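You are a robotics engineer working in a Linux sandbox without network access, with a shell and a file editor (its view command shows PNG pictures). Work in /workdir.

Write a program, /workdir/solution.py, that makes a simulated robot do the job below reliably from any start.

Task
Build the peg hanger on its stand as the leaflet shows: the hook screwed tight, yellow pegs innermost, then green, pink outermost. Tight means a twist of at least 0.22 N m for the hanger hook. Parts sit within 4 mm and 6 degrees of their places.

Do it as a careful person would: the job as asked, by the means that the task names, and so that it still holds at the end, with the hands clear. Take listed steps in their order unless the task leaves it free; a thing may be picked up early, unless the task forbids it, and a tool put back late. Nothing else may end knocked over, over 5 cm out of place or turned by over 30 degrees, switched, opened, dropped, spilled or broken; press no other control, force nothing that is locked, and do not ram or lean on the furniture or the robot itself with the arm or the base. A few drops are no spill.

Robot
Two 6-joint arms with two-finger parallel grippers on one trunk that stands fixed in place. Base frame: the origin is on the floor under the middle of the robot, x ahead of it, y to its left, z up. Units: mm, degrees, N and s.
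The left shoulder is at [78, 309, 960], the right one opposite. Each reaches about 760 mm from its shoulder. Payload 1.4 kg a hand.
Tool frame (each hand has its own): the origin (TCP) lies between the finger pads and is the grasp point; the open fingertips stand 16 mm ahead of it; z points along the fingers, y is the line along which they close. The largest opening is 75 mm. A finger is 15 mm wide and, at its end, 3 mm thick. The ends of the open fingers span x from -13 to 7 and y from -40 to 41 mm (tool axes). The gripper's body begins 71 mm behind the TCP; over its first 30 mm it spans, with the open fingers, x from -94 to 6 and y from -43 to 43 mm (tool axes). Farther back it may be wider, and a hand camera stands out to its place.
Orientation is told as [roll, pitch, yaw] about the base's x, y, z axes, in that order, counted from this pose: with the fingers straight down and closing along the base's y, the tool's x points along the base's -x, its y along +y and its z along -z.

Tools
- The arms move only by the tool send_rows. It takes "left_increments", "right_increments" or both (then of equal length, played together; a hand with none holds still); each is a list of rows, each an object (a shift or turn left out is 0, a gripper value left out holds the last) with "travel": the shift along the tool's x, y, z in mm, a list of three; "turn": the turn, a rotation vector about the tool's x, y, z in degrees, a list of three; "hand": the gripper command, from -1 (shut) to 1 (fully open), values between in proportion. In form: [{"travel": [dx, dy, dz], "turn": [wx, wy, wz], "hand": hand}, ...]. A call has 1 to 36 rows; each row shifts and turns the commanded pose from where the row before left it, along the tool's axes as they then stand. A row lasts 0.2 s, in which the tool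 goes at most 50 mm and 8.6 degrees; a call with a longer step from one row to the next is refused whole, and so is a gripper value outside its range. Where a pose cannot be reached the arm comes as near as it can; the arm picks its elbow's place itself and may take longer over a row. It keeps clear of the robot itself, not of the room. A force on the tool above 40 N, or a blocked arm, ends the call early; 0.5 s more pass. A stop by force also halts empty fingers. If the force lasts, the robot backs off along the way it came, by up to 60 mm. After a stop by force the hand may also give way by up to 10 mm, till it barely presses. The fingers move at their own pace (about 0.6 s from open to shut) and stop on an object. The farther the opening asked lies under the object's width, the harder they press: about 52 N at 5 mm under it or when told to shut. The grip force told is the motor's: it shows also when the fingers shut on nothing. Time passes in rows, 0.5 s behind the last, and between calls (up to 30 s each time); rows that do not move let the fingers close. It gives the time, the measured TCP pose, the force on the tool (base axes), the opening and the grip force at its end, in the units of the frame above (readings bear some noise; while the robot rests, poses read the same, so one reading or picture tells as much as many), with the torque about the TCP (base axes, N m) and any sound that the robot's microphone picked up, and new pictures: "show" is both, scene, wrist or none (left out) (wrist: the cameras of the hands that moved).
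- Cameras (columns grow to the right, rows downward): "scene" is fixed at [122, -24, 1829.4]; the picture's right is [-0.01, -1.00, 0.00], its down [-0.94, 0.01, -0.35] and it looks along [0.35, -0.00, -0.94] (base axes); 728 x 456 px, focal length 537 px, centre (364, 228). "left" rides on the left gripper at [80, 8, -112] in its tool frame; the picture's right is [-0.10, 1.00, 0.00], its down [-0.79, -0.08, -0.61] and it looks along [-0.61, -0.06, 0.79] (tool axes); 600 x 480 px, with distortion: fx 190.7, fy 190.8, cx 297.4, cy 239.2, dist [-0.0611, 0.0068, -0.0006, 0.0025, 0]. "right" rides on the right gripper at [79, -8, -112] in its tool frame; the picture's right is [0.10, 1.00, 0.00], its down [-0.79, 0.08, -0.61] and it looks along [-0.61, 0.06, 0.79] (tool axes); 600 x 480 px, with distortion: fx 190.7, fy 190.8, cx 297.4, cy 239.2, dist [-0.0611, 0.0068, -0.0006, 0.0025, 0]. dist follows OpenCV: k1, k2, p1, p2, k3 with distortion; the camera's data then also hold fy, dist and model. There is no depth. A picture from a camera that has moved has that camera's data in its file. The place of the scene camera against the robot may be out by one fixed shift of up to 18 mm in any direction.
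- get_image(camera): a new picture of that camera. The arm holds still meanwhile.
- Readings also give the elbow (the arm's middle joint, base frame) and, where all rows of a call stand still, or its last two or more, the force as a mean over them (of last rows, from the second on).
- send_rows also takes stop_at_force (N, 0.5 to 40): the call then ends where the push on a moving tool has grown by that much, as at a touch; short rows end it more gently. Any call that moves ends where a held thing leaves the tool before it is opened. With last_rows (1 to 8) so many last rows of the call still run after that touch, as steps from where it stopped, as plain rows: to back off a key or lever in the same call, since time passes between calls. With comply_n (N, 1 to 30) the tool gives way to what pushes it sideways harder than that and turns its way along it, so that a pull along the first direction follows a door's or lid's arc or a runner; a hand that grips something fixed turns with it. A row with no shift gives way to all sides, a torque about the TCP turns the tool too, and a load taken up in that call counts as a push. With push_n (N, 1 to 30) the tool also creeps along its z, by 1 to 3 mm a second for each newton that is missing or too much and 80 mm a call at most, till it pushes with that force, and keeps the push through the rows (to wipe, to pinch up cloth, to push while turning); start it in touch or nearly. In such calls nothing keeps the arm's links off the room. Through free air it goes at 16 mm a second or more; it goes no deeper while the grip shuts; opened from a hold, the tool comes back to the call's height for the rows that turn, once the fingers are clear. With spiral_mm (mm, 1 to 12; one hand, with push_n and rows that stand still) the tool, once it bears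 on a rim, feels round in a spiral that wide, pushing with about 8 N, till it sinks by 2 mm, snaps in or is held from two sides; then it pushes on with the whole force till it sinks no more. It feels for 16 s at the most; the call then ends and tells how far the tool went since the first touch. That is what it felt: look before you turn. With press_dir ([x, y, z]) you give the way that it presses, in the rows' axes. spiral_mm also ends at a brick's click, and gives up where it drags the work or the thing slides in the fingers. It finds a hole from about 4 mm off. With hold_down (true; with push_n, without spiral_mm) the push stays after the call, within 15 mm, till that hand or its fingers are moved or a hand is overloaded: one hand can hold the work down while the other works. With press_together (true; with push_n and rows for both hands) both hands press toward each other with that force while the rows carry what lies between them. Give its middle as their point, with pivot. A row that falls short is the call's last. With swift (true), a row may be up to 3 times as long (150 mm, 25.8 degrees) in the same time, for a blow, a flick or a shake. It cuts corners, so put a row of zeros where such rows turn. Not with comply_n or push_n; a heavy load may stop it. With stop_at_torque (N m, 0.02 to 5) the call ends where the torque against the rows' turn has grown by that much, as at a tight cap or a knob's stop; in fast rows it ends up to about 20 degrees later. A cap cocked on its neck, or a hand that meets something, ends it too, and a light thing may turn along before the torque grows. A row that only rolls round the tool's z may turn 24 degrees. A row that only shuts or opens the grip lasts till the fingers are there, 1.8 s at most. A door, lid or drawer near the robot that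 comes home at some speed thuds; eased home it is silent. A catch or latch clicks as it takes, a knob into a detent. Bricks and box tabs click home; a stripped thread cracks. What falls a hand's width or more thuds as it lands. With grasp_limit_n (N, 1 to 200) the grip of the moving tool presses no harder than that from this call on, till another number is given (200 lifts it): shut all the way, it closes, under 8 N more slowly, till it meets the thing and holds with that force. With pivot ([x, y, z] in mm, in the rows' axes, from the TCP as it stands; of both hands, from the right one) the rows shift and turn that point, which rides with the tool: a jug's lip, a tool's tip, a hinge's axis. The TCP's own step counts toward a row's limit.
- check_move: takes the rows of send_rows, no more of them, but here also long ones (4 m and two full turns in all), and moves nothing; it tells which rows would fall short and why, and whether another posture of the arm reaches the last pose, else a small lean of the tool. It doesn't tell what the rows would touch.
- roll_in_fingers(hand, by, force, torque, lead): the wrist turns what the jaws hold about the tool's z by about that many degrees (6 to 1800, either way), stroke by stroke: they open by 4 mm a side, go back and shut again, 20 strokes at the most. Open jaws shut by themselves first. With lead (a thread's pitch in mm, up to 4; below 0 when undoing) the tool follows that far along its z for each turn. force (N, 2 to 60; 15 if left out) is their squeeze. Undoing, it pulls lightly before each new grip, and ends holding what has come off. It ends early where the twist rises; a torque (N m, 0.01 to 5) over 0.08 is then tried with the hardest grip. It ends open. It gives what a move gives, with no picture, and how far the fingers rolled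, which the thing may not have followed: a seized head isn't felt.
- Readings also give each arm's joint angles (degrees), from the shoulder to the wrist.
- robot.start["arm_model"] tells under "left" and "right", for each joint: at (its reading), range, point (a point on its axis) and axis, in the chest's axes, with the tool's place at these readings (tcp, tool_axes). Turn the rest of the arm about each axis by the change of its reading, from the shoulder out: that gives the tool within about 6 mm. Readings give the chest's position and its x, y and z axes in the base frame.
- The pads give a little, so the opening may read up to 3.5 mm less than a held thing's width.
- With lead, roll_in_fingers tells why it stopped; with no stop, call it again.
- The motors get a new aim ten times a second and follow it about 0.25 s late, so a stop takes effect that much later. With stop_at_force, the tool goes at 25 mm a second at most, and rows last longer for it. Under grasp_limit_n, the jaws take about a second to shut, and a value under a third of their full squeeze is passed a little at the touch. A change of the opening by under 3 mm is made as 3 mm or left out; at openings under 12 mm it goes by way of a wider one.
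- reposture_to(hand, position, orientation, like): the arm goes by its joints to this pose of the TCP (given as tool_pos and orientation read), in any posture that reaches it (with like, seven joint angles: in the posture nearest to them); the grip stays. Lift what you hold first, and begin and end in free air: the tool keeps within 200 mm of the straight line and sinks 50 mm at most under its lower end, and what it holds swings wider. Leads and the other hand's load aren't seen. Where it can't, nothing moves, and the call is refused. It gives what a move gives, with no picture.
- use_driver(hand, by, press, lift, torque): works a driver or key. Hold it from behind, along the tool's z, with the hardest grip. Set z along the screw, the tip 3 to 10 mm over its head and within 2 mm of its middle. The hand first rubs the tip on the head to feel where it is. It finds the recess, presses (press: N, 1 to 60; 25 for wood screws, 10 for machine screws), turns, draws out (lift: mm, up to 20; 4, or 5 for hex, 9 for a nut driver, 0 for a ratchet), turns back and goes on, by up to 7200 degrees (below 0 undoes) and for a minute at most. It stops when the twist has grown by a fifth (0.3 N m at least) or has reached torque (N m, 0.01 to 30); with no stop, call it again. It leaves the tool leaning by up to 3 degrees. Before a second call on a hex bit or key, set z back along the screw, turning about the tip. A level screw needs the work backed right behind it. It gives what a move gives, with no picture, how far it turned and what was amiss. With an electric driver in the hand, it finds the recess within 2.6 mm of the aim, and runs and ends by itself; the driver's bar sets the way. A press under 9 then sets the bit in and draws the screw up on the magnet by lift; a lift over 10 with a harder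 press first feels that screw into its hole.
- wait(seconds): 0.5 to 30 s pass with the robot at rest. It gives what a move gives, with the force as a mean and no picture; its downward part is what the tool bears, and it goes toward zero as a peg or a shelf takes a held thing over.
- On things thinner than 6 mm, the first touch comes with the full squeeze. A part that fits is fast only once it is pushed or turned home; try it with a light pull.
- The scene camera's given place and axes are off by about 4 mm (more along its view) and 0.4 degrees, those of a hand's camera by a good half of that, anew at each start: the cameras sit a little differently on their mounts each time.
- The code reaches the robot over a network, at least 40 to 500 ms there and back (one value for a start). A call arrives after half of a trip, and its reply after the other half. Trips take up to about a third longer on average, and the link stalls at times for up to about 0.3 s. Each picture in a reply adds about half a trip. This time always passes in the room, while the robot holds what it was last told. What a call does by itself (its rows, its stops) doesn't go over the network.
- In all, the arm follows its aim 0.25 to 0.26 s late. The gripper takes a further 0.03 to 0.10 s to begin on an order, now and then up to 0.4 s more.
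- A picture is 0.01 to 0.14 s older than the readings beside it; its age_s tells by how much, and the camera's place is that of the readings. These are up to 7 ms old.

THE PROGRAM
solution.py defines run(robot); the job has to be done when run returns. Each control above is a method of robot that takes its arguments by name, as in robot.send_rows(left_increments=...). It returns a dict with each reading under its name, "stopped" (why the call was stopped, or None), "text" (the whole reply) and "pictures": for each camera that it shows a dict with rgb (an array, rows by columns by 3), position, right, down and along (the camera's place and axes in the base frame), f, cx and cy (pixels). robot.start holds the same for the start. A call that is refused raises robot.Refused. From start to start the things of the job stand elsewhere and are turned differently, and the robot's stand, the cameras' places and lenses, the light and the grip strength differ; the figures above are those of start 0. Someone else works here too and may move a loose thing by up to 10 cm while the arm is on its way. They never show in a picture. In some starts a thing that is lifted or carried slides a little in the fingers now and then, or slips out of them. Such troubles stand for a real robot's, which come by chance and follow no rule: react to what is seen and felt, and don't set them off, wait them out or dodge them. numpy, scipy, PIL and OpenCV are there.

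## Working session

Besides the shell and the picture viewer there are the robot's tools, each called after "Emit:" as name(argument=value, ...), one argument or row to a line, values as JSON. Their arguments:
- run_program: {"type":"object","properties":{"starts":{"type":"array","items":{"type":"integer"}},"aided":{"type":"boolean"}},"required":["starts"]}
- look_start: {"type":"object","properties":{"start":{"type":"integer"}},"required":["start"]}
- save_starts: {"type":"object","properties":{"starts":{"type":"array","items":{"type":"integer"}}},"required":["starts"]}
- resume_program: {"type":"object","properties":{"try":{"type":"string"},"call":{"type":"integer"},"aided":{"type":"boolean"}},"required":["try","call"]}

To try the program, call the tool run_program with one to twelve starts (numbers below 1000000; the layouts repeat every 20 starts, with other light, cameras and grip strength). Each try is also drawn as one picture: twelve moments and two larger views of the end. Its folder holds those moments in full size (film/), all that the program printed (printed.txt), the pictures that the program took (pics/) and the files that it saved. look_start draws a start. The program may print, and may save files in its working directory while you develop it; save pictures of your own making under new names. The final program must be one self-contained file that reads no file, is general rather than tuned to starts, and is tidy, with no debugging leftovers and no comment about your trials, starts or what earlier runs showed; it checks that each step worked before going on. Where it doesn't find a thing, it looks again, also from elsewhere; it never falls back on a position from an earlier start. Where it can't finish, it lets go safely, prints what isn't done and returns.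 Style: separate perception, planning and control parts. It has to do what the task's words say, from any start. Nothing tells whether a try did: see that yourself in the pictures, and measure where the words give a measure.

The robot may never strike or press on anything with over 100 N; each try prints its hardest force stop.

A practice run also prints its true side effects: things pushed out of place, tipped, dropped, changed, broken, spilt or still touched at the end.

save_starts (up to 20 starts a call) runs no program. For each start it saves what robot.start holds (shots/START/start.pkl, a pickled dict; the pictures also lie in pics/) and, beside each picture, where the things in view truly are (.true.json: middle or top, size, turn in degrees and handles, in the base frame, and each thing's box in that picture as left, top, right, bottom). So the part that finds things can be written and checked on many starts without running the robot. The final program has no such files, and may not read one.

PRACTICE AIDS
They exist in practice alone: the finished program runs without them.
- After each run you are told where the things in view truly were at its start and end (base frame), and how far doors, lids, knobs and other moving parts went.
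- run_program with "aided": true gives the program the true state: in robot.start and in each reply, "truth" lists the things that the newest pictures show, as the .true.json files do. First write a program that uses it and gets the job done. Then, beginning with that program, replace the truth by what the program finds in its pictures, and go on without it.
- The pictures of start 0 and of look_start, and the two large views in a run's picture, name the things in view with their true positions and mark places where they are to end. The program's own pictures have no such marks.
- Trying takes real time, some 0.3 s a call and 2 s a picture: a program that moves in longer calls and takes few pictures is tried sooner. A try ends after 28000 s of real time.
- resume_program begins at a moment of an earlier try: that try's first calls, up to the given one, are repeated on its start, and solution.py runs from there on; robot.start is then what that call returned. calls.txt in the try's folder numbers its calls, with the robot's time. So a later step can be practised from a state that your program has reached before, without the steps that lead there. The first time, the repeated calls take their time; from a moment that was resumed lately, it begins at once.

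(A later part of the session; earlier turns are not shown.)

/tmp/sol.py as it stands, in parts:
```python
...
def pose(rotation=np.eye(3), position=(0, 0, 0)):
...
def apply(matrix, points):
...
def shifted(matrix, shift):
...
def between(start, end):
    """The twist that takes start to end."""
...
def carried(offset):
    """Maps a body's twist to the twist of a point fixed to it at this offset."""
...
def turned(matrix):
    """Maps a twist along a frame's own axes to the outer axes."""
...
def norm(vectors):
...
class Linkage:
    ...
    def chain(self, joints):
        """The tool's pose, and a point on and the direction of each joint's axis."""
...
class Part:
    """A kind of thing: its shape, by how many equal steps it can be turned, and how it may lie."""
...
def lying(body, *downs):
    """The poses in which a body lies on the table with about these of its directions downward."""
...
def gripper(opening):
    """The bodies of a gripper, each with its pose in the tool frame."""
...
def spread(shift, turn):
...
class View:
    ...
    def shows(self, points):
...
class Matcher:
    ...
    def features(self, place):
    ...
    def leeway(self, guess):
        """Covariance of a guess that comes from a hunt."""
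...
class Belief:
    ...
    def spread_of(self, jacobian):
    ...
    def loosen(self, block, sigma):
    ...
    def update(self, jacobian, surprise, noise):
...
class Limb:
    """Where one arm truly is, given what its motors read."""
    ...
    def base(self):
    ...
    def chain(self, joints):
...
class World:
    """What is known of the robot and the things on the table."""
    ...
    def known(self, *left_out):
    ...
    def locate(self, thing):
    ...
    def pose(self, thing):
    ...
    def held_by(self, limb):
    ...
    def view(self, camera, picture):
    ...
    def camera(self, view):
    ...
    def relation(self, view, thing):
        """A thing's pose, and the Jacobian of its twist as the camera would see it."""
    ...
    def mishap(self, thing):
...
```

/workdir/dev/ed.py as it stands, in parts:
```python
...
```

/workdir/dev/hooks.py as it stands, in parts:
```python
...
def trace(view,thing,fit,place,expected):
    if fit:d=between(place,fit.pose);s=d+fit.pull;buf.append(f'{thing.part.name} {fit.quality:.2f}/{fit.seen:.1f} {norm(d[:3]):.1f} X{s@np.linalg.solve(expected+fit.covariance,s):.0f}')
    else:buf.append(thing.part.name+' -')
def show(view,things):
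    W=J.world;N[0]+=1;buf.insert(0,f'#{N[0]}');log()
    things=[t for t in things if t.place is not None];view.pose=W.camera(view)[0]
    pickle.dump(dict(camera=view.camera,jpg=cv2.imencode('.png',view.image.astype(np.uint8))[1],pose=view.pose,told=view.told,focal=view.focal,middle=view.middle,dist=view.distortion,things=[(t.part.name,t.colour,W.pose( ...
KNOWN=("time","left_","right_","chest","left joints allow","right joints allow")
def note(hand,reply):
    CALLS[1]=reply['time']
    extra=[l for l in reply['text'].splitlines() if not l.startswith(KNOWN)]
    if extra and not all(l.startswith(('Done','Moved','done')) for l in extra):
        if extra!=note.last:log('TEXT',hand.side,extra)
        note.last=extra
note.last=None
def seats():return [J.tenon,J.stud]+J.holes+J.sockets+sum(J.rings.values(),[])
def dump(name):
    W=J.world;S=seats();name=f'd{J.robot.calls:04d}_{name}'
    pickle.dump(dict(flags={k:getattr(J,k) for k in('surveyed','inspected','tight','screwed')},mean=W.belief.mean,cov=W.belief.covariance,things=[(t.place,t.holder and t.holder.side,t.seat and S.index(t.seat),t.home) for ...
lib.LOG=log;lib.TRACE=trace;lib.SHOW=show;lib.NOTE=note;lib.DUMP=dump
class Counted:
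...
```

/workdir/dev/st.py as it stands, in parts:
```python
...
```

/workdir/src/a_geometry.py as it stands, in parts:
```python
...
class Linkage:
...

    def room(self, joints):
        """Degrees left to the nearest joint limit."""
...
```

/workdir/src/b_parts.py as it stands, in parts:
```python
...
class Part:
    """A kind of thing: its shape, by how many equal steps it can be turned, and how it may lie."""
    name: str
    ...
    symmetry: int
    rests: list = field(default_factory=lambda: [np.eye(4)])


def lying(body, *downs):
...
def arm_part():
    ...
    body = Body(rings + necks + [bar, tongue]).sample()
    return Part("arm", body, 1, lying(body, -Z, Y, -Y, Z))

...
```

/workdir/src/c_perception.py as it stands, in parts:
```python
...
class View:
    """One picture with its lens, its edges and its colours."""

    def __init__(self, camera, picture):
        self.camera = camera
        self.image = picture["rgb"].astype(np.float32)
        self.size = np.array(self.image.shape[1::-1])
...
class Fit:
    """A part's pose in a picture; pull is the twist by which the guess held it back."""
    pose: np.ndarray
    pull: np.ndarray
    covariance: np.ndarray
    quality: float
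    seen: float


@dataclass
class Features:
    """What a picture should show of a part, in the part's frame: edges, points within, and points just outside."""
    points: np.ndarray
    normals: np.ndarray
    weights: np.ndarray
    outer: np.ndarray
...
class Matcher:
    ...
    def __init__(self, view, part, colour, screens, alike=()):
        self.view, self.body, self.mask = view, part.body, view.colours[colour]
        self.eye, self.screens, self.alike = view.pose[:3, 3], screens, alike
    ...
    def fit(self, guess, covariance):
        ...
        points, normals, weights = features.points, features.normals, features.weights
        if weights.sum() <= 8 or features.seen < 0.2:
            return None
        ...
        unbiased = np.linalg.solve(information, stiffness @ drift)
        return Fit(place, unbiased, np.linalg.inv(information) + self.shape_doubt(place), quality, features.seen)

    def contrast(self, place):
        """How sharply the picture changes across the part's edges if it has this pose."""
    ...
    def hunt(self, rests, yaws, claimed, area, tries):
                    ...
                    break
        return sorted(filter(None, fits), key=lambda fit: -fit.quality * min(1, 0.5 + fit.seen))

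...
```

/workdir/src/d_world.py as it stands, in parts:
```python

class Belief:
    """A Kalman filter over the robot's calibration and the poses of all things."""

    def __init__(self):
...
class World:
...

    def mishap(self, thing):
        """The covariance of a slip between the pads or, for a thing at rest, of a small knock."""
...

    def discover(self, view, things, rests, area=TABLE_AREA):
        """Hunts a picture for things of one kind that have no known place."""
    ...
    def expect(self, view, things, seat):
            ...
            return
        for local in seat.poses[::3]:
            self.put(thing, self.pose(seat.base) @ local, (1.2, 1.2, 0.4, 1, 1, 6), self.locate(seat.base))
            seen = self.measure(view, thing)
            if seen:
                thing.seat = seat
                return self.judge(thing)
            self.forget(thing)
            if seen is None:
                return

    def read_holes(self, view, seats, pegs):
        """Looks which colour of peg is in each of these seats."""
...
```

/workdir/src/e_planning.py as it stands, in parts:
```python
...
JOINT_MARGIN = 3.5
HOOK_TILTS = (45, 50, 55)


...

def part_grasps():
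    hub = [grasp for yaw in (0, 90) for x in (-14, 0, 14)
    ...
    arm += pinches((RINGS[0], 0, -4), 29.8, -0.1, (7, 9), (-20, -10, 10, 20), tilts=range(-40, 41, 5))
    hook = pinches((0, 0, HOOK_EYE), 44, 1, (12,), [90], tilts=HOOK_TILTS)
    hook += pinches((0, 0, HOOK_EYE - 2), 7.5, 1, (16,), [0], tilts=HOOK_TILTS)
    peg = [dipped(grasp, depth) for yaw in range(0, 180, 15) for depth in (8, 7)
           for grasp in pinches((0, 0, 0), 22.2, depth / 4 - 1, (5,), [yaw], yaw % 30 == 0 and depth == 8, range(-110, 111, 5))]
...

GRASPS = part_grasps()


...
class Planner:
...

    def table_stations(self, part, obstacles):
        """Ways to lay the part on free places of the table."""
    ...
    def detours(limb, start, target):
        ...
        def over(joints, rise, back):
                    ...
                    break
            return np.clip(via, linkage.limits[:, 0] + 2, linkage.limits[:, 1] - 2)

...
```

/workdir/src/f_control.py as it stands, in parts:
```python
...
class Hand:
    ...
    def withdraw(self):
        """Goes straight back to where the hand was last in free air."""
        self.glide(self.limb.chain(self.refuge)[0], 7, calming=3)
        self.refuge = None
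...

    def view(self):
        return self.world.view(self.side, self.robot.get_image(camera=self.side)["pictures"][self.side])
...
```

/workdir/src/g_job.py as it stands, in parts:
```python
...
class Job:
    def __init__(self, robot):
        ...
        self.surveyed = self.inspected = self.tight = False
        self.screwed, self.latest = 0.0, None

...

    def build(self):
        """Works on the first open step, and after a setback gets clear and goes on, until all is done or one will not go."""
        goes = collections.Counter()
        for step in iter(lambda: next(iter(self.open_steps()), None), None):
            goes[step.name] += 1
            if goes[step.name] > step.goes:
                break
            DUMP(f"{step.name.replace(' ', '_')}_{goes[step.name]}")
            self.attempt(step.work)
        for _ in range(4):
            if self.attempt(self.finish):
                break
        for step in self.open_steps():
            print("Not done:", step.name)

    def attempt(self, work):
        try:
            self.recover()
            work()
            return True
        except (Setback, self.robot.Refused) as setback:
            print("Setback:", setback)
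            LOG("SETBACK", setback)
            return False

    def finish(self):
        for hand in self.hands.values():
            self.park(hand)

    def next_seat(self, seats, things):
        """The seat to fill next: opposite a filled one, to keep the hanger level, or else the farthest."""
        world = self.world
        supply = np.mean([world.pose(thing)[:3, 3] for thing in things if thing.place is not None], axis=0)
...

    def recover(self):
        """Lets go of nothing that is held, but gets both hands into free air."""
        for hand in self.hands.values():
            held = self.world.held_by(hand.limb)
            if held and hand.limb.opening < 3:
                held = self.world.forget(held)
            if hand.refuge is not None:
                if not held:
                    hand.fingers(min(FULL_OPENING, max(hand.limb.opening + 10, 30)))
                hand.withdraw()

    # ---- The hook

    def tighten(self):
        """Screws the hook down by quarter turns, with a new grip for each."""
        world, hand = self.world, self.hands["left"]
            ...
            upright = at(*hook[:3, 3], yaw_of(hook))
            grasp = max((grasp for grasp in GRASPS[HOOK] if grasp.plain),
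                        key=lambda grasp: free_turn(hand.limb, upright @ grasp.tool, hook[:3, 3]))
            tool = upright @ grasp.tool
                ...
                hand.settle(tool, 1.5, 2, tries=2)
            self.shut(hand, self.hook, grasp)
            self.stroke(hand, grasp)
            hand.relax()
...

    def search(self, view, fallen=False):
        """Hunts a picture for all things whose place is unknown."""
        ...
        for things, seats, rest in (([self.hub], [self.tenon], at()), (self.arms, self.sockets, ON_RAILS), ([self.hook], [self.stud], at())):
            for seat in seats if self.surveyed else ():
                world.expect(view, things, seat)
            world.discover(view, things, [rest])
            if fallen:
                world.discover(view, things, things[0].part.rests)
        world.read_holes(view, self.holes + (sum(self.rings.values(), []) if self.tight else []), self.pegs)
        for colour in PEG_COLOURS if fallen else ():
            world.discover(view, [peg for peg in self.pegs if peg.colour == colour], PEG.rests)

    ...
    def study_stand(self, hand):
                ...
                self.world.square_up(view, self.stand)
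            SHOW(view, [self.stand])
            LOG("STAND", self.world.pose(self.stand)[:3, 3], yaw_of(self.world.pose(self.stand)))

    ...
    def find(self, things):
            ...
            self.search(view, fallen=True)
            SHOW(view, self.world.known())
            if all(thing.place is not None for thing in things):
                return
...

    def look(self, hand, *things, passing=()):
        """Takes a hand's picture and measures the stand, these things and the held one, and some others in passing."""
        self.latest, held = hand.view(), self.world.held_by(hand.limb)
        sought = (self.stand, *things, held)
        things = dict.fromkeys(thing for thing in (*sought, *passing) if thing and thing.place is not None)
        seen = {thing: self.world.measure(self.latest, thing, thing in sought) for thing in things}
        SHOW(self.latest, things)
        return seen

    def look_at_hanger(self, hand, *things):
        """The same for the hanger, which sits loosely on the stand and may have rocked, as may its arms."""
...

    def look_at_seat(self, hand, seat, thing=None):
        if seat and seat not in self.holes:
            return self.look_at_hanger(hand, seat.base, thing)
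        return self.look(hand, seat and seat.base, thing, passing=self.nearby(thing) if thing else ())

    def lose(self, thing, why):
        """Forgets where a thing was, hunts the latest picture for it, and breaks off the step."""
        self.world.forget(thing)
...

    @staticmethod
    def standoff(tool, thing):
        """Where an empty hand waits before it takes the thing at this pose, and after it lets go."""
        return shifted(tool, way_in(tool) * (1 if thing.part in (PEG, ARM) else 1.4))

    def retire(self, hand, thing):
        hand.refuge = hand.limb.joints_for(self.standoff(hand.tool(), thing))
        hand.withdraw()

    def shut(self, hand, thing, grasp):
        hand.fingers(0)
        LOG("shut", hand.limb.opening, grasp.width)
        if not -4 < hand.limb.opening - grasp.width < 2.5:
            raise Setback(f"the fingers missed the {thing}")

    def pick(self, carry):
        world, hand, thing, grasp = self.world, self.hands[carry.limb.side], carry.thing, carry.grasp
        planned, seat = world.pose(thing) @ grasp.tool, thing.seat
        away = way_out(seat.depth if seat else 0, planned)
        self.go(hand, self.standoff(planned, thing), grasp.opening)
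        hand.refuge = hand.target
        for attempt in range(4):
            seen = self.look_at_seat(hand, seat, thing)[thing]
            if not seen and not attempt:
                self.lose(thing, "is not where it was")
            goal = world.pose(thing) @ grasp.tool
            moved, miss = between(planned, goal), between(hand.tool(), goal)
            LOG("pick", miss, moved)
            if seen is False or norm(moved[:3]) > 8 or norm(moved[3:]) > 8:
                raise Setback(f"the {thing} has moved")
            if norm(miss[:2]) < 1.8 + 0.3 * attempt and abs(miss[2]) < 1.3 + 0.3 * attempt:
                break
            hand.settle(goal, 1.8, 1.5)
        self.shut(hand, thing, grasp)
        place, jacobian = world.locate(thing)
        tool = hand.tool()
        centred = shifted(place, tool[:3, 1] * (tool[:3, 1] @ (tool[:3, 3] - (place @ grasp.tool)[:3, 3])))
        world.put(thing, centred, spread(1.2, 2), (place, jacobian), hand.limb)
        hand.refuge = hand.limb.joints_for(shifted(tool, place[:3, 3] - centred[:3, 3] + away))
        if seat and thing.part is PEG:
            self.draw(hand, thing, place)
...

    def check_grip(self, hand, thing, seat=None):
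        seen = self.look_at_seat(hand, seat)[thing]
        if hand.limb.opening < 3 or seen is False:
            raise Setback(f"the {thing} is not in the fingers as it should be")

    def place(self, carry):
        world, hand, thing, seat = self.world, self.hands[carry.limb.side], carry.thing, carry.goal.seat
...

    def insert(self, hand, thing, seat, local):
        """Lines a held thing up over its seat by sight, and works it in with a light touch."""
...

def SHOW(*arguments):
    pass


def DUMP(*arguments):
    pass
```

```bash
cd /workdir; grep -v -e DUMP runs/025_start41/log.txt | sed -n '18,50p' | cut -c1-260; ls runs/025_start41 | head -30; sed -n '1,3p;38,50p' runs/025_start41/calls.txt | cut -c1-250
```

```text
[13] JUDGE yellow peg [0.13 0.13 0.01] 0.15 True
   see peg 0.85/0.3 0.4 X1
[13] JUDGE yellow peg [-0.04 -0.14 -0.  ] 0.30 True
   see peg 0.80/0.3 0.1 X2
[13] JUDGE pink peg [-0.24 -0.12 -0.01] 0.37 True
   see peg 0.83/0.2 0.5 X2
[13] JUDGE green peg [-0.32  0.25  0.  ] 0.23 True
   see peg 0.89/0.3 0.2 X1
[13] JUDGE yellow peg [-0.1   0.08  0.  ] 0.27 True
[23]   miss right [ 0.45  0.46  1.4   0.18 -0.31  0.04] [ 0. -0.  0.] [ 11.25 -12.3  123.77  33.43  96.46   9.26]
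   see #1 | stand 0.89/1.0 22.6 X1 | rack 0.89/1.0 8.7 X1 | peg - | peg 0.81/0.2 0.7 X1 | peg 0.82/0.7 0.6 X1 | peg 0.86/0.6 0.7 X1 | peg 0.77/0.2 0.8 X2 | peg 0.92/0.2 0.1 X0 | peg 0.96/0.2 0.3 X0 | peg 0.78/0.6 1.1 X3 | peg 0.70/0.2 0.5 X1 | peg 0.79/0.2 0.4
[28]   miss right [-0.24 -0.45  1.7   0.04 -0.29 -0.09] [0.09 0.09 0.27] [-10.53  19.42  96.18  50.    64.4  -57.16]
   see #2 | stand 0.92/0.5 4.5 X1 | rack 0.85/1.0 3.1 X2 | peg 0.86/0.2 0.5 X6 | peg 0.80/0.3 0.8 X8 | peg 0.93/0.3 0.3 X1 | peg 0.74/0.4 0.7 X1 | peg 0.80/0.3 0.1 X0 | peg 0.89/0.3 0.4 X2 | peg 0.93/0.3 0.3 X2 | peg 0.89/0.4 0.3 X1 | peg 0.76/0.3 0.2 X0 | peg
[34]   miss right [ 0.11  1.73  1.78  0.22 -0.24  0.18] [0.03 0.03 0.12] [ 32.05   5.71 122.61  14.62 101.33  12.94]
   see #3 | stand 0.91/1.0 3.1 X2 | rack 0.90/0.7 1.2 X1 | arm 0.80/1.0 2.4 X1 | arm 0.85/1.0 2.3 X2 | peg - | peg 0.74/0.3 0.7 X2 | peg 0.74/0.8 0.8 X1 | peg 0.81/0.5 0.4 X0 | peg - | peg 0.76/0.2 0.4 X1 | peg 0.71/0.3 0.6 X2 | peg 0.77/0.7 1.1 X7 | peg - | p
[41]   miss right [-0.53 -0.93  1.12 -0.25 -0.17  0.2 ] [ 0.44 -0.17  0.29] [-55.   5.  95.  80.  90.   0.]
[47]   miss left [ 2.05 -0.36  2.3   0.07 -0.51 -0.07] [0. 0. 0.] [ 11.29 -12.3  123.76  33.45  96.48   9.29]
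   see #4 | stand 0.86/1.0 24.8 X2 | arm 0.93/1.0 8.2 X7 | arm 0.92/1.0 1.1 X3 | arm 0.89/1.0 1.3 X2 | arm 0.77/1.0 2.0 X2
[52]   miss left [ 2.4   2.04  0.17  0.06 -0.62  0.24] [ 0.52 -0.09  0.58] [ -9.51  14.61  99.39  46.76  63.82 -53.7 ]
   see #5 | stand 0.90/0.7 4.7 X2 | hub 0.62/1.0 1.8 X3 | hook 0.85/1.0 0.7 X0 | arm 0.79/1.0 1.9 X3 | arm 0.86/1.0 1.5 X1 | arm 0.77/1.0 0.8 X2 | arm 0.81/1.0 0.8 X3
[57]   miss left [ 0.09 -1.29  1.2  -0.29 -0.29  0.08] [ 0.14 -0.01  0.14] [ 32.81   3.56 123.66  10.87 100.58  15.87]
   see #6 | stand 0.85/1.0 4.7 X2 | arm 0.96/1.0 1.5 X1 | arm 0.97/0.5 0.9 X1 | arm 0.93/1.0 0.2 X2 | arm 0.85/1.0 0.8 X1 | peg 0.80/0.3 1.0 X1 | peg 0.73/0.3 0.2 X1 | peg 0.59/0.2 0.2 X0 | peg 0.67/0.7 0.8 X4
[62]   miss left [ 0.49 -0.59  1.8  -0.14 -0.15 -0.01] [ 0.01 -0.07  0.07] [33.87 44.04 71.69 26.65 96.84 13.52]
   see #7 | stand 0.88/1.0 0.9 X1
[62] STAND [530.54   6.3  739.92] 46.25
[66]   miss left [ 1.04  0.58  1.45 -0.1  -0.22 -0.1 ] [ 0.26 -0.36  0.99] [ 29.69  45.54  68.76  30.03  74.63 -19.07]
   see #8 | stand 0.90/1.0 0.8 X0
[66] STAND [530.46   6.44 739.92] 44.70
[66] PLAN white hub left -2.81 52 [717.93 248.17 739.96] [530.86   6.42 825.42] True [ 0.45 -0.46 -0.77]
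[72]   miss left [ 1.22  0.16  1.86 -0.03 -0.38  0.1 ] [0. 0. 0.] [ 5.62 65.84 46.9  23.93 92.96  7.03]
   see #9 | hub 0.86/1.0 2.3 X3 | hook 0.78/1.0 1.3 X5
[72] pick [ 22.92  -0.46 -50.17  -0.1   -0.28   0.6 ] [ 1.52  0.65  0.05 -0.01  0.13  0.5 ]
[77]   miss left [ 3.04  1.01  4.62 -0.19 -0.76  0.08] [0.54 0.07 0.82] [ 5.45 81.14 27.96 27.71 93.12  7.4 ]
calls.txt
d0000_find_the_parts_1.pkl
d0022_put_the_hub_on_the_stand_1.pkl
d0028_put_the_hub_on_the_stand_2.pkl
d0042_put_the_hub_on_the_stand_3.pkl
d0045_put_the_hub_on_the_stand_10.pkl
d0045_put_the_hub_on_the_stand_11.pkl
d0045_put_the_hub_on_the_stand_12.pkl
d0045_put_the_hub_on_the_stand_13.pkl
d0045_put_the_hub_on_the_stand_14.pkl
d0045_put_the_hub_on_the_stand_15.pkl
d0045_put_the_hub_on_the_stand_4.pkl
d0045_put_the_hub_on_the_stand_5.pkl
d0045_put_the_hub_on_the_stand_6.pkl
d0045_put_the_hub_on_the_stand_7.pkl
d0045_put_the_hub_on_the_stand_8.pkl
d0045_put_the_hub_on_the_stand_9.pkl
film
film.png
log.txt
pics
printed.txt
solution.py
start.pkl
v001.pkl
v002.pkl
v003.pkl
v004.pkl
v005.pkl
v006.pkl
1 1.4 s reposture_to
2 7.8 s send_rows
3 8.6 s reposture_to
38 105.3 s get_image
39 107.3 s send_rows
40 110.5 s send_rows
41 110.7 s get_image
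42 112.5 s send_rows
43 120.4 s send_rows
44 121.4 s send_rows
45 121.5 s get_image
```

```bash
cd /workdir; grep -v -e DUMP runs/025_start41/log.txt | sed -n '51,70p' | cut -c1-260; python3 dev/vw.py 3 1 0,0,600,480 runs/025_start40 208 209 210; grep -n -A8 'passed its limit at 40' runs/025_start45/log.txt | cut -c1-200 | head -14;  grep -B8 'TEXT.*passed its limit at 40' runs/025_start45/log.txt | cut -c1-200
```

```text
[80]   miss left [-4.16  0.31 -8.68  0.05  0.86  0.12] [1.71 0.46 2.6 ] [ 5.45 81.14 27.96 27.71 93.12  7.4 ]
[83]   miss left [-2.86 -1.69 -6.48  0.07  0.56 -0.08] [ 0.23  0.53 -0.41] [ 5.45 81.14 27.96 27.71 93.12  7.4 ]
   see #10 | hub 0.74/1.0 8.8 X32 | hook 0.75/1.0 8.7 X37
[83] pick [ 5.11 -0.51 -5.69  0.19  0.93 -0.02] [9.98 1.17 2.33 0.07 0.17 0.5 ]
[83] SETBACK the white hub has moved
[88] PLAN white hub left -3.16 52 [727.84 249.41 742.27] [531.81   6.8  825.46] True [ 0.45 -0.46 -0.77]
[91]   miss left [ 0.72  0.21  4.41 -0.23 -0.31  0.02] [-0.48  0.02 -1.9 ] [ 5.73 64.46 48.85 23.57 93.36  7.57]
   see #11 | hub 0.82/1.0 8.5 X19 | hook 0.79/1.0 2.9 X5
[91] pick [ 15.71  -0.14 -51.54  -0.15   0.17  -0.14] [-4.06 -0.81 -3.26 -0.07  0.27 -0.11]
[96]   miss left [ 1.85  0.31  3.09 -0.24 -0.23 -0.06] [-0.36  0.06 -1.05] [ 5.54 75.6  39.05 22.4  93.15  7.4 ]
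[99]   miss left [ 0.75 -0.59  5.29 -0.02 -0.22  0.25] [ 0.14  0.14 -0.21] [ 5.54 75.6  39.05 22.4  93.15  7.4 ]
[102]   miss left [ 1.25 -0.19  3.19 -0.16 -0.43  0.11] [ 0.31 -0.01  1.08] [ 5.54 75.6  39.05 22.4  93.15  7.4 ]
   see #12 | hub 0.77/1.0 3.0 X4 | hook 0.78/1.0 1.1 X1
[102] pick [ 0.67  0.27  2.23 -0.14 -0.09  0.03] [-4.92 -0.68 -2.87 -0.09  0.45 -0.15]
[105]   miss left [-1.29  0.32 -0.27 -0.11 -0.12  0.23] [ 0.58 -0.05  1.75] [ 5.5  75.43 39.28 22.54 93.06  7.37]
   see #13 | hub 0.76/1.0 1.4 X3 | hook 0.79/1.0 0.9 X2
[105] pick [-1.03 -0.2  -0.35  0.01 -0.02  0.31] [-5.24 -0.59 -2.73 -0.01  0.5   0.  ]
[107] shut 51.70 52
   see #14 | hub 0.90/0.8 0.6 X0
[110] grip [ 2.28  0.26  0.2   0.03  0.35 -0.01]
741:[1785] TEXT left ['stops so far: 1, the hardest at 40 N', 'stopped in row 9 (left hand): the force on the tool passed its limit at 40 N (the readings are from after the stop); the commanded pose i
742:[1785] SETBACK stopped in row 9 (left hand): the force on the tool passed its limit at 40 N (the readings are from after the stop); the commanded pose is now the measured one
743-[1785] DUMP d0632_hang_the_pink_pegs_2 call 632 real 991 cpu 90
744-[1787] TEXT left ['stops so far: 1, the hardest at 40 N']
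745-[1790] PLAN pink peg left -3.20 22.20 [ 453.48 -273.97  843.16] [629.2  110.49 876.1 ] True [ 0.63 -0.61 -0.48]
746-[1792]   miss left [-0.11 -1.31  5.06 -0.82 -0.74  0.06] [ 1.72 -0.61  2.16] [55.32 53.93 65.79 -5.5  84.73 -3.21]
747-   see #196 | rack 0.74/0.8 0.9 X0 | peg 0.85/0.7 0.4 X0 | peg 0.86/0.2 0.4 X1 | peg 0.84/0.3 0.2 X2
748-[1792] pick [ 10.8  -19.77 -29.79  -0.66  -0.79  -0.01] [-0.03 -0.    0.   -0.   -0.02 -0.  ]
749-[1797]   miss left [ 1.74  0.8   0.1  -0.44 -0.25  0.21] [ 1.47 -0.99  3.65] [55.62 62.44 57.5  -5.76 84.98 -3.08]
750-[1800]   miss left [ 0.64  0.9   0.6  -0.4  -0.32  0.29] [ 1.92 -0.66  3.42] [55.62 62.44 57.5  -5.76 84.98 -3.08]
[1759] PLACED green peg [-1.25  0.46  0.44 -0.35 -0.66 -0.19]
[1759] JUDGE green peg [-0.92  0.28  1.3 ] 0.39 True
[1759] DUMP d0627_hang_the_pink_pegs_1 call 627 real 982 cpu 88
[1759] PLAN pink peg left -3.19 22.20 [ 453.49 -273.92  843.15] [629.2  110.46 876.09] True [ 0.63 -0.61 -0.48]
[1768]   miss right [-0.17  0.42  1.97 -0.22 -0.03  0.2 ] [-0.01 -0.02  0.02] [-55.   5.  95.  80.  90.   0.]
[1782]   miss left [ 2.9  -0.9   2.88 -0.92 -0.46  0.42] [ 0.33 -0.19  0.83] [55.29 53.89 65.9  -5.62 84.79 -3.17]
   see #195 | rack 0.75/0.8 2.2 X1 | peg 0.86/0.7 0.8 X1 | peg 0.75/0.3 0.5 X1 | peg -
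[1782] pick [ 12.38 -20.16 -32.17  -0.77  -0.56   0.24] [ 0.01 -0.04  0.02  0.04  0.   -0.06]
[1785] TEXT left ['stops so far: 1, the hardest at 40 N', 'stopped in row 9 (left hand): the force on the tool passed its limit at 40 N (the readings are from after the stop); the commanded pose is no
```

View /workdir/v/a.png

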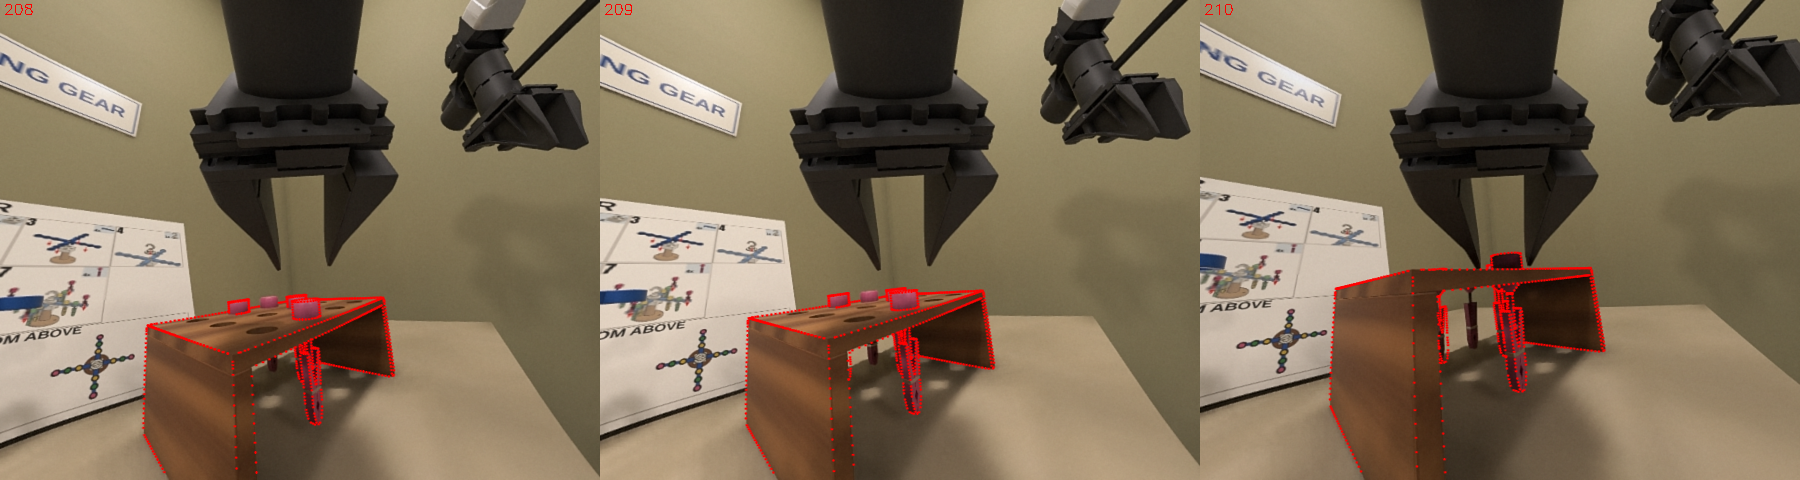

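```bash
cd /workdir; cp -r src src_025; cd dev; cat > /tmp/e1.py <<'EOF'
from ed import *
# --- geometry
sub('a_','''    def room(self, joints):''','''    def within(self, joints, margin):
        return np.clip(joints, self.limits[:, 0] + margin, self.limits[:, 1] - margin)

    def room(self, joints):''')
sub('e_',"return np.clip(via, linkage.limits[:, 0] + 2, linkage.limits[:, 1] - 2)","return linkage.within(via, 2)")
sub('f_',"self.glide(self.limb.chain(self.refuge)[0], 7, calming=3)","self.glide(self.limb.chain(self.linkage.within(self.refuge, 1))[0], 7, calming=3)")
# --- look-alikes
sub('b_','''    """A kind of thing: its shape, by how many equal steps it can be turned, and how it may lie."""''',
'''    """A kind of thing: its shape, by how many equal steps it can be turned, how it may lie,
    and the other poses in which it looks much the same."""''')
sub('b_','''    rests: list = field(default_factory=lambda: [np.eye(4)])
''','''    rests: list = field(default_factory=lambda: [np.eye(4)])
    lookalikes: list = ()
''')
sub('b_','''    return Part("arm", body, 1, lying(body, -Z, Y, -Y, Z))''','''    return Part("arm", body, 1, lying(body, -Z, Y, -Y, Z), [at(yaw=180), at(2 * RINGS[1], yaw=180)])''')
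# --- evidence
sub('c_','''    """A part's pose in a picture; pull is the twist by which the guess held it back."""''',
'''    """A part's pose in a picture; pull is the twist by which the guess held it back.

    Quality is the share of its edges that agree, seen the share that is in sight, and evidence their length.
    """''')
sub('c_','''    quality: float
    seen: float


@dataclass
class Features''','''    quality: float
    seen: float
    evidence: float

    def beats(self, other, margin):
        return self.quality > other.quality + margin + 5 / self.evidence


@dataclass
class Features''')
sub('c_',"if weights.sum() <= 8 or features.seen < 0.2:","if weights.sum() <= (8 if features.seen > 0.2 else 25):")
sub('c_',"quality, features.seen)","quality, features.seen, weights.sum())")
between_('d_','    def mishap(self, thing):','    def discover(','''    def mishap(self, thing, sigma):
        """The covariance of a shift of a thing at rest or, along the tool's axes, of a held one between the pads."""
        if not thing.holder:
            return np.diag(np.square(sigma))
        tool = thing.holder.tool()[0]
        root = carried(self.pose(thing)[:3, 3] - apply(tool, 10 * Z)) @ turned(tool) * sigma
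        return root @ root.T

    def measure(self, view, thing, shift=None):
        """Updates the belief by the thing's look in a picture.  True: seen; False: not there; None: no telling.

        With a shift that it may have had, the thing is sought that far; else it counts only where it was expected.
        """
        place, jacobian = self.relation(view, thing)
        expected, matcher = self.belief.spread_of(jacobian), self.matcher(view, thing)
        if not view.shows(apply(place, thing.part.body.core)).any():
            return None
        fit = matcher.fit(place, 2 * expected + np.diag(spread(0.5, 0.5) ** 2))
        for reach, doubtful in ((0.3, 0.75), (1, 0.68), (1, 0.6), (4, GOOD_FIT)) if shift is not None else ():
            if fit and fit.quality < doubtful:
                wide = matcher.fit(place, 2 * expected + reach * self.mishap(thing, shift))
                fit = wide if wide and wide.beats(fit, 0.02 + 0.03 * reach) else fit
        if shift is not None and fit and not (thing.holder or thing.seat):
            fit = matcher.unmistaken(fit)
        TRACE(view, thing, fit, place, expected)
        if fit is None or fit.quality < (0.8 if thing.holder else 1) * GOOD_FIT:
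            return False if fit and fit.seen > 0.45 and shift is not None else None
        return self.absorb(view, thing, fit, shift)

    def absorb(self, view, thing, fit, shift=KNOCK):
        """Takes in a fit; one far off what was expected means that the thing, or else the hand, has shifted."""
        place, jacobian = self.relation(view, thing)
        moved = between(place, fit.pose)
        surprise = moved + fit.pull
        if surprise @ np.linalg.solve(self.belief.spread_of(jacobian) + fit.covariance, surprise) > (18 if shift is None else 25):
            if shift is None:
                return None
            if thing.holder:
                axes = turned(thing.holder.tool()[0])
                self.belief.covariance[thing.block, thing.block] += axes.T @ self.mishap(thing, shift) @ axes
            elif norm(moved[3:]) > 90:
                self.put(thing, fit.pose, spread(10, 5))
                return self.absorb(view, thing, fit)
            elif thing.loose:
                self.jostle(thing, spread(norm(moved[:3]) + 0.5, norm(moved[3:]) + 0.5))
                if thing.seat and thing.seat.base.seat:
                    self.jostle(thing.seat.base, spread(0.3, 2))
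            if view.camera in self.limbs and not (thing.holder or view.placed):
                self.belief.loosen(self.limbs[view.camera].play, 3 * Limb.PLAY)
        self.belief.update(jacobian, surprise, fit.covariance)
        view.placed |= not thing.holder
        return True

''')
sub('d_','''

class Belief:''','''

# How far a thing may have shifted: by a knock, by a slip in the fingers, or by a turn between the pads.
KNOCK, SLIP, PIVOT = spread(3.5, 4), (3.5, 1, 3.5, 2.5, 9, 2.5), (0.7, 0.3, 0.7, 1, 8, 1)


class Belief:''')
sub('c_','''    """One picture with its lens, its edges and its colours."""

    def __init__(self, camera, picture):
        self.camera = camera
''','''    """One picture with its lens, its edges and its colours; it is placed once a thing on the table was measured in it."""

    def __init__(self, camera, picture):
        self.camera, self.placed = camera, False
''')
sub('c_',"self.view, self.body, self.mask = view, part.body, view.colours[colour]","self.view, self.part, self.body, self.mask = view, part, part.body, view.colours[colour]")
sub('c_','''    def contrast(self, place):''','''    def unmistaken(self, fit):
        """The fit, or a clearly better one in a pose that looks much like it."""
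        for place in [fit.pose @ other for other in self.part.lookalikes] if fit.quality < 0.8 else ():
            other = self.fit(place, self.leeway(place))
            fit = other if other and other.seen > 0.5 and other.beats(fit, 0.04) else fit
        return fit

    def contrast(self, place):''')
sub('c_','''        return sorted(filter(None, fits), key''','''        return sorted(map(self.unmistaken, filter(None, fits)), key''')
between_('d_','        for local in seat.poses[::3]:','    def read_holes','''        for local in seat.poses[::3]:
            self.put(thing, self.pose(seat.base) @ local, (1.2, 1.2, 0.6, 1.5, 1.5, 3), self.locate(seat.base))
            if self.measure(view, thing):
                thing.seat = seat
                return self.judge(thing)
            self.forget(thing)

''')
# --- hook grasps
sub('e_','''HOOK_TILTS = (45, 50, 55)
''','')
between_('e_','    hook = pinches((0, 0, HOOK_EYE), 44','    peg = [dipped','''    hook = eye_grasps(range(-60, 61, 5))
    hook += [dipped(grasp, -9) for yaw in range(0, 180, 15)
             for grasp in pinches((0, 0, 0), 28.4, -0.3, (7,), [yaw], yaw % 30 == 0, (*range(-110, -29, 5), *range(30, 111, 5)))]
''')
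sub('e_','''def part_grasps():''','''def eye_grasps(tilts):
    """Grasps across the hook's eye and on its faces."""
    return pinches((0, 0, HOOK_EYE), 44, 1, (12,), [90], tilts=tilts) + pinches((0, 0, HOOK_EYE - 2), 7.5, 1, (16,), [0], tilts=tilts)


def part_grasps():''')
sub('e_','''GRASPS = part_grasps()
''','''GRASPS, TURNING_GRASPS = part_grasps(), eye_grasps([50])
''')
sub('g_','''            grasp = max((grasp for grasp in GRASPS[HOOK] if grasp.plain),
                        key=lambda grasp: free_turn(hand.limb, upright @ grasp.tool, hook[:3, 3]))''','''            grasp = max(TURNING_GRASPS, key=lambda grasp: free_turn(hand.limb, upright @ grasp.tool, hook[:3, 3]))''')
EOF
python3 /tmp/e1.py; grep -n "world.measure\|\.measure(" ../src/*.py | cut -c1-170; cat h3.py
```

```text
../src/d_world.py:326:            seen = self.measure(view, thing)
../src/g_job.py:262:                    world.measure(view, thing)
../src/g_job.py:284:            if not self.world.measure(view, self.stand):
../src/g_job.py:322:        seen = {thing: self.world.measure(self.latest, thing, thing in sought) for thing in things}
"""dry run of the planner on the saved layouts"""
import sys;sys.path.insert(0,'/workdir/dev')
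from lib import *
import json
print({p.name:(len(g),sum(x.plain for x in g)) for p,g in GRASPS.items()})
def d(M,c):
    t=M@c.grasp.tool;return f'az{np.degrees(np.arctan2(t[0,1]*-1,t[1,1])):.0f}/{np.degrees(np.arccos(-t[2,2])):.0f}'
def mount(W,P,things,seat,stops=()):
    out=[]
    for leg in range(5):
        t=time.time();c=P.plan(things,seat,[s for s in stops if s is not seat and not W.occupant(s)])
        if c is None:out.append(f'NONE {time.time()-t:.0f}s');break
        out.append(f"{c.limb.side[0]} {c.score:.1f} w{c.grasp.width:.0f} {d(W.pose(c.thing),c)}>{d(c.goal.pose,c)}"+('' if c.goal.seat is seat else f'@{c.goal.pose[0,3]:.0f},{c.goal.pose[1,3]:.0f},{yawof(c.goal.pose):.0f}')+f' {time.time()-t:.0f}s')
        W.put(c.thing,c.goal.pose,np.zeros(6));c.thing.seat=c.goal.seat
        if c.goal.seat is seat:things.remove(c.thing);break
    return ' | '.join(out)
pegs='p' in sys.argv
for n in map(int,[a for a in sys.argv[1:] if a!='p']):
    st=pickle.load(open(f'/workdir/shots/{n}/start.pkl','rb'));W=World(st);tr=json.load(open(f'/workdir/shots/{n}/pics/000_scene.true.json'))['things']
    def add(p,c,M):t=W.new(p,c);W.put(t,M,np.zeros(6));return t
    stand=add(STAND,'wood',at(535,0,740,45));hub=[add(HUB,'white',at(*t['centre'][:2],740,t['yaw'])) for t in tr if 'hub' in t['name']] or [add(HUB,'white',at(600,180,740))]
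    arms=[add(ARM,'blue',at(*t['centre'][:2],776,t['yaw'])) for t in tr if 'arm' in t['name']];A=list(arms);H=hub[0]
    rack=add(RACK,'wood',at(510,-300,740))
    if len(arms)==4:M=W.pose(arms[0]).copy();M[:3,3]=np.mean([W.pose(a)[:3,3] for a in arms],0);M[2,3]=740;add(RAILS,'wood',M)
    P=Planner(W)
    print(n,'hub',W.pose(H)[:2,3].round(),mount(W,P,hub,Seat(stand,[at(z=POST_TOP,yaw=a) for a in range(0,360,90)],13,0)))
    W.put(H,at(535,0,740+POST_TOP,45),np.zeros(6))
    print('  arms yaw',round(yawof(W.pose(arms[0]))),len(arms))
    for y in (270,0,180,90)[:len(arms)]:print('   ',y+45,mount(W,P,arms,Seat(H,[at(yaw=y)@at(SOCKET-TONGUE,0,HUB_TOP+ARM_THICK)],20,0)))
    if pegs:
        add(HOOK,'white',at(535,0,740+POST_TOP+36.9,20))
        def ps(b,x,y,z):return Seat(b,[at(x,y,z+PEG_HEAD,a) for a in range(0,360,15)],79,0)
        rs=[ps(rack,x,y,RACK_TOP) for x,y in RACK_HOLES];PG=[]
        for i,s in enumerate(RANDOM.permutation(rs)):t=add(PEG,PEG_COLOURS[i%3],W.pose(rack)@s.poses[0]);t.seat=s;PG.append(t)
        for c,x in zip(PEG_COLOURS,RINGS):
            rings=sorted([ps(a,x,0,0) for a in A],key=lambda s:-W.pose(s.base)[0,3]-.3*W.pose(s.base)[1,3]);pp=[t for t in PG if t.colour==c]
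            for s in rings:print('   ',c,(W.pose(s.base)@s.poses[0])[:2,3].round(),mount(W,P,pp,s,rings+rs))Traceback (most recent call last):
  File "/tmp/e1.py", line 1, in <module>
    from ed import *
ModuleNotFoundError: No module named 'ed'
```

```bash
cd /workdir/dev; export PYTHONPATH=/workdir/dev; python3 /tmp/e1.py; cat > /tmp/e2.py <<'EOF'
from ed import *
sub('g_','''                    world.measure(view, thing)
            yield view
            SHOW(view, world.known())
''','''                    world.measure(view, thing, None if thing.seat in self.holes else KNOCK)
            yield view
''')
sub('g_',"if not self.world.measure(view, self.stand):","if not self.world.measure(view, self.stand, KNOCK):")
sub('g_','''            SHOW(view, [self.stand])
''','')
sub('g_','''            SHOW(view, self.world.known())
''','')
between_('g_','    def look(self, hand','    def look_at_hanger','''    def look(self, hand, *things, passing=()):
        """Takes a hand's picture, seeks the stand and these things in it, and measures some others in passing."""
        self.latest, sought = hand.view(), (self.stand, *things)
        things = dict.fromkeys(thing for thing in (*sought, *passing) if thing and thing.place is not None)
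        return {thing: self.world.measure(self.latest, thing, KNOCK if thing in sought else None) for thing in things}

''')
between_('g_','    def look_at_seat(','    def lose(','''    def look_at_seat(self, hand, seat, thing=None):
        """The same for a seat and the thing in it, or for a thing on the table."""
        if seat and seat not in self.holes:
            return self.look_at_hanger(hand, seat.base, thing)
        return self.look(hand, seat.base if seat else thing, passing=[thing] + self.nearby(thing) if thing else ())

''')
sub('g_','''def SHOW(*arguments):
    pass


''','')
between_('g_','    def check_grip(','    def place(','''    def check_grip(self, hand, thing, seat=None, shift=SLIP):
        self.look_at_seat(hand, seat)
        seen = self.world.measure(self.latest, thing, shift)
        if hand.limb.opening < 3 or seen is False and shift is SLIP:
            raise Setback(f"the {thing} is not in the fingers as it should be")

''')
sub('g_','''                    self.look_at_seat(hand, seat)
                    LOG("sink"''','''                    self.check_grip(hand, thing, seat, PIVOT)
                    LOG("sink"''')
between_('g_','''        for attempt in range(4):
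            seen = self.look_at_seat(hand, seat, thing)[thing]''','        place, jacobian = world.locate(thing)\n        tool = hand.tool()','''        for attempt in range(5):
            seen = self.look_at_seat(hand, seat, thing)[thing]
            if not attempt and (seen is False or not (seen or seat)):
                self.lose(thing, "is not where it was")
            goal = world.pose(thing) @ grasp.tool
            if seat and thing.part is PEG:
                goal = pose(planned[:3, :3], goal[:3, 3])
            moved, miss = between(planned, goal), between(hand.tool(), goal)
            LOG("pick", miss, moved)
            if seen is False or norm(moved[:3]) > 8 or norm(moved[3:]) > 8:
                raise Setback(f"the {thing} has moved")
            if not attempt:
                hand.settle(shifted(goal, 5 * Z), 4, 4, tries=1)
            elif norm(miss[:2]) > 1.5 + 0.3 * attempt or abs(miss[2]) > 1 + 0.3 * attempt:
                hand.settle(goal, 1.8, 1.5)
            else:
                break
        if not hand.grasp(grasp.width):
            self.lose(thing, "was missed by the fingers")
        self.fumbles = 0
''')
between_('g_','    def shut(self','    def pick(','')
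sub('g_','''            self.shut(hand, self.hook, grasp)
''','''            if not hand.grasp(grasp.width):
                raise Setback("the hook was missed by the fingers")
''')
sub('f_','''    def view(self):''','''    def grasp(self, width):
        """Shuts the fingers and tells whether they hold something so wide."""
        self.fingers(0)
        LOG("shut", self.limb.opening, width)
        return -4 < self.limb.opening - width < 2.5

    def view(self):''')
between_('g_','    def recover(self):','    # ---- The hook','''    def recover(self):
        """Gets both hands into free air; a thing that has given trouble time and again is laid aside."""
        for hand in self.hands.values():
            held = self.world.held_by(hand.limb)
            if held and hand.limb.opening < 3:
                held = self.world.forget(held)
            if hand.refuge is not None:
                if not held:
                    hand.fingers(min(FULL_OPENING, max(hand.limb.opening + 10, 30)))
                hand.withdraw()
            self.fumbles += bool(held)
            if held and self.fumbles > 2:
                self.lay_aside(hand, held)

''')
between_('g_','    def build(self):','    def next_seat','''    def build(self):
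        """Works on the first open step, and after a setback gets clear and goes on, until all is done or one will not go."""
        goes, trouble = collections.Counter(), None
        for step in iter(lambda: next(iter(self.open_steps()), None), None):
            goes[step.name] += 1
            if goes[step.name] > step.goes:
                print(f"Cannot {step.name}: {trouble or 'it does not come right'}.")
                break
            DUMP(f"{step.name.replace(' ', '_')}_{goes[step.name]}")
            trouble = self.attempt(step.work)
        for _ in range(4):
            if not self.attempt(self.finish):
                break
        for step in self.open_steps():
            print("Not done:", step.name)

    def attempt(self, work):
        """Does some work and gives the setback that it met, if any."""
        try:
            self.recover()
            work()
        except (Setback, self.robot.Refused) as setback:
            LOG("SETBACK", setback)
            return setback

    def finish(self):
        for thing in self.things_held():
            self.lay_aside(self.hands[thing.holder.side], thing)
        for hand in self.hands.values():
            self.park(hand)

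''')
sub('g_',"self.screwed, self.latest = 0.0, None","self.screwed, self.fumbles, self.latest = 0.0, 0, None")
sub('g_','''    def insert(self, hand''','''    def lay_aside(self, hand, thing):
        """Lets a held thing down on a free part of the table, where it has to be found anew."""
        tool = self.planner.resting_place(hand.limb, thing)
        self.go(hand, shifted(tool, way_in(tool)))
        hand.refuge = hand.target
        hand.glide(tool)
        self.world.forget(thing)
        hand.fingers(FULL_OPENING)
        hand.withdraw()

    def insert(self, hand''')
between_('e_','    def table_stations(','    def search(','''    @staticmethod
    def table_stations(part, obstacles, rests, step, turn):
        """Ways to lay the part on free places of the table."""
        grid = np.stack(np.meshgrid(*map(np.arange, *TABLE_AREA, (40, step)), [TABLE]), -1).reshape(-1, 3)
        stations = []
        for rest, yaw in itertools.product(rests, range(0, 360 // (part.symmetry if rests[1:] == [] else 1), turn)):
            base = at(yaw=yaw) @ rest
            points = apply(base, part.body.core[:25]) + grid[:, None]
            gaps = obstacles.tree.query(points, distance_upper_bound=50)[0].min(1)
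            inside = ((points[..., :2] > TABLE_AREA[0] + 20) & (points[..., :2] < TABLE_AREA[1] - 150)).all((1, 2))
            stations += [Station(None, shifted(base, spot)) for spot in grid[(gaps > 40) & inside]]
        return stations

    def resting_place(self, limb, thing):
        """A tool pose that lets a held thing down on the table, far from all else and about as it will lie."""
        obstacles, grip, options = Obstacles(self.world), self.world.grip(thing), []
        corners = np.vstack([apply(place, body.corners) for body, place in gripper(limb.opening) + [(thing.part.body, grip)]])
        for x, y, tilt in itertools.product(range(400, 640, 40), range(-480, 481, 40), range(-30, 51, 10)):
            tool = at(x, y, 0, np.arctan2(y - limb.linkage.base[1], x - limb.linkage.base[0]) / RAD) @ pose(rot((180 - tilt) * Y))
            tool[2, 3] = TABLE + 3 - apply(tool, corners)[:, 2].min()
            gap = obstacles.tree.query(apply(tool, corners[::9]), distance_upper_bound=90)[0].min()
            flat = max(rest[2, :3] @ (tool @ grip)[2, :3] for rest in thing.part.rests)
            options.append((ease(limb, tool[None], 0)[0] + min(gap, 90) / 20 + 4 * flat, tool))
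        return max(options, key=lambda option: option[0])[1]

    def plan(self, things, seat, stopovers=(), grip=None):
        """The first carry on the best way to bring one of the things to the seat, or None.

        It tries a single carry, then ways by the stopovers or the table, then ways that turn the thing over.
        """
        part, obstacles, goals = things[0].part, Obstacles(self.world), self.stations(seat)
        plain = [grasp for grasp in GRASPS[part] if grasp.plain]
        best = self.search(obstacles, things, goals, [], [] if grip else GRASPS[part], grip)
        if best is None or best.score < self.FAIR:
            stops = [station for other in stopovers for station in self.stations(other)]
            stops = stops or self.table_stations(part, obstacles, part.rests[:1], 40, 15)
            other = self.search(obstacles, things, goals, stops, plain, grip)
            best = max(filter(None, (best, other)), key=lambda carry: carry.score, default=None)
        if best is None:
            stops = [station for other in stopovers for station in self.stations(other)]
            best = self.search(obstacles, things, goals, stops + self.table_stations(part, obstacles, part.rests, 80, 30), plain, grip)
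        return best

''')
sub('g_','''            for seat in seats if self.surveyed else ():
                world.expect(view, things, seat)
            world.discover(view, things, [rest])
            if fallen:
                world.discover(view, things, things[0].part.rests)
''','''            world.discover(view, things, [rest])
            if fallen:
                world.discover(view, things, things[0].part.rests)
            for seat in seats if self.surveyed else ():
                world.expect(view, things, seat)
''')
EOF
python3 /tmp/e2.py
python3 - <<'EOF'
import re
s=open('hooks.py').read()
a=s.index('def show(view,things):');b=s.index('KNOWN=')
s=s[:a]+'''def show(view,things):
    W=J.world
    if not hasattr(view,'n'):
        log();N[0]+=1;view.n=N[0];view.shown=set();view.png=cv2.imencode('.png',view.image.astype(np.uint8))[1];buf.insert(0,f'#{N[0]}')
    view.shown|=set(things);view.pose=W.camera(view)[0]
    pickle.dump(dict(camera=view.camera,jpg=view.png,pose=view.pose,told=view.told,focal=view.focal,middle=view.middle,dist=view.distortion,things=[(t.part.name,t.colour,W.pose(t),bool(t.holder),t in view.shown) for t in W.known()],tools={k:(l.tool()[0],l.opening) for k,l in W.limbs.items()}),open(f'v{view.n:03d}.pkl','wb'))
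_measure,_search=World.measure,Job.search
def measure(self,view,thing,*a):
    if not hasattr(view,'n'):show(view,[])
    r=_measure(self,view,thing,*a);show(view,[thing]);return r
def search(self,view,*a,**k):
    if not hasattr(view,'n'):show(view,[])
    before=set(self.world.known());_search(self,view,*a,**k);show(view,self.world.known())
    for t in set(self.world.known())-before:
        if self.surveyed:P=self.world.pose(t);log('FOUND',t,P[:3,3],P[2,:3],yawof(P),'seat' if t.seat else '')
World.measure,Job.search=measure,search
'''+s[b:]
s=s.replace("lib.SHOW=show;","")
s=s.replace("        if extra!=note.last:log('TEXT',hand.side,extra)","        if extra!=note.last:log('TEXT',hand.side,extra,*([reply[hand.side+k] for k in('_ft_force','_torque','_tool_pos')]+[hand.tool()[:3,3]] if reply['stopped'] else []))")
s=s.replace("fit.quality:.2f}/{fit.seen:.1f}","fit.quality:.2f}/{fit.seen:.1f}/{fit.evidence:.0f}")
open('hooks.py','w').write(s)
EOF
cat > /tmp/t.py <<'EOF'
from st import *
for run in ('025_start41','025_start43'):
    J=load(run);W=J.world
    t,seat=(J.hub,J.tenon) if '41' in run else (J.hook,J.stud)
    print(W.pose(t))
    for leg in range(5):
        t0=time.time();c=J.planner.plan([t],seat)
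        if c is None:print('none',time.time()-t0);break
        a=W.pose(t)@c.grasp.tool;b=c.goal.pose@c.grasp.tool
        print(c.limb.side,round(c.score,1),c.grasp.width,a[:3,2],b[:3,2],c.goal.pose[:3,3],c.goal.pose[2,:3],c.goal.seat is seat,round(time.time()-t0,1))
        W.put(t,c.goal.pose,np.zeros(6))
        if c.goal.seat is seat:break
EOF
python3 /tmp/t.py
```

```text
Traceback (most recent call last):
  File "/tmp/t.py", line 1, in <module>
    from st import *
  File "/workdir/dev/st.py", line 4, in <module>
    import hooks
  File "/workdir/dev/hooks.py", line 2, in <module>
    import lib,time,pickle,traceback
  File "/workdir/dev/lib.py", line 4, in <module>
    exec(compile(open(_f).read(),_f,'exec'),globals())
    ~~~~^^^^^^^^^^^^^^^^^^^^^^^^^^^^^^^^^^^^^^^^^^^^^^
  File "/workdir/src/a_geometry.py", line 11, in <module>
    import cv2
ModuleNotFoundError: No module named 'cv2'
```

```bash
cd /workdir/dev; echo $PYTHONPATH; export PYTHONPATH=$PYTHONPATH:/workdir/dev; python3 /tmp/t.py
```

```text
/workdir/runs/025_start41/d0045_put_the_hub_on_the_stand_9.pkl
[[  0.     0.11   0.99 648.99]
 [  0.     0.99  -0.11 186.12]
 [ -1.     0.     0.   766.  ]
 [  0.     0.     0.     1.  ]]
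left -3.7 52 [ 0.64 -0.07 -0.77] [ 0.32 -0.56 -0.77] [360.   0. 766.] [-1.  0.  0.] False 1.5
right -1.8 52 [-0.29  0.5  -0.82] [ 0.58  0.58 -0.58] [532.34   6.33 825.53] [-0.  0.  1.] True 0.0
/workdir/runs/025_start43/d0242_put_the_hook_on_the_hub_9.pkl
[[  0.48   0.88  -0.   767.67]
 [ -0.88   0.48   0.   306.95]
 [  0.     0.     1.   739.55]
 [  0.     0.     0.     1.  ]]
none 2.3122313022613525
```

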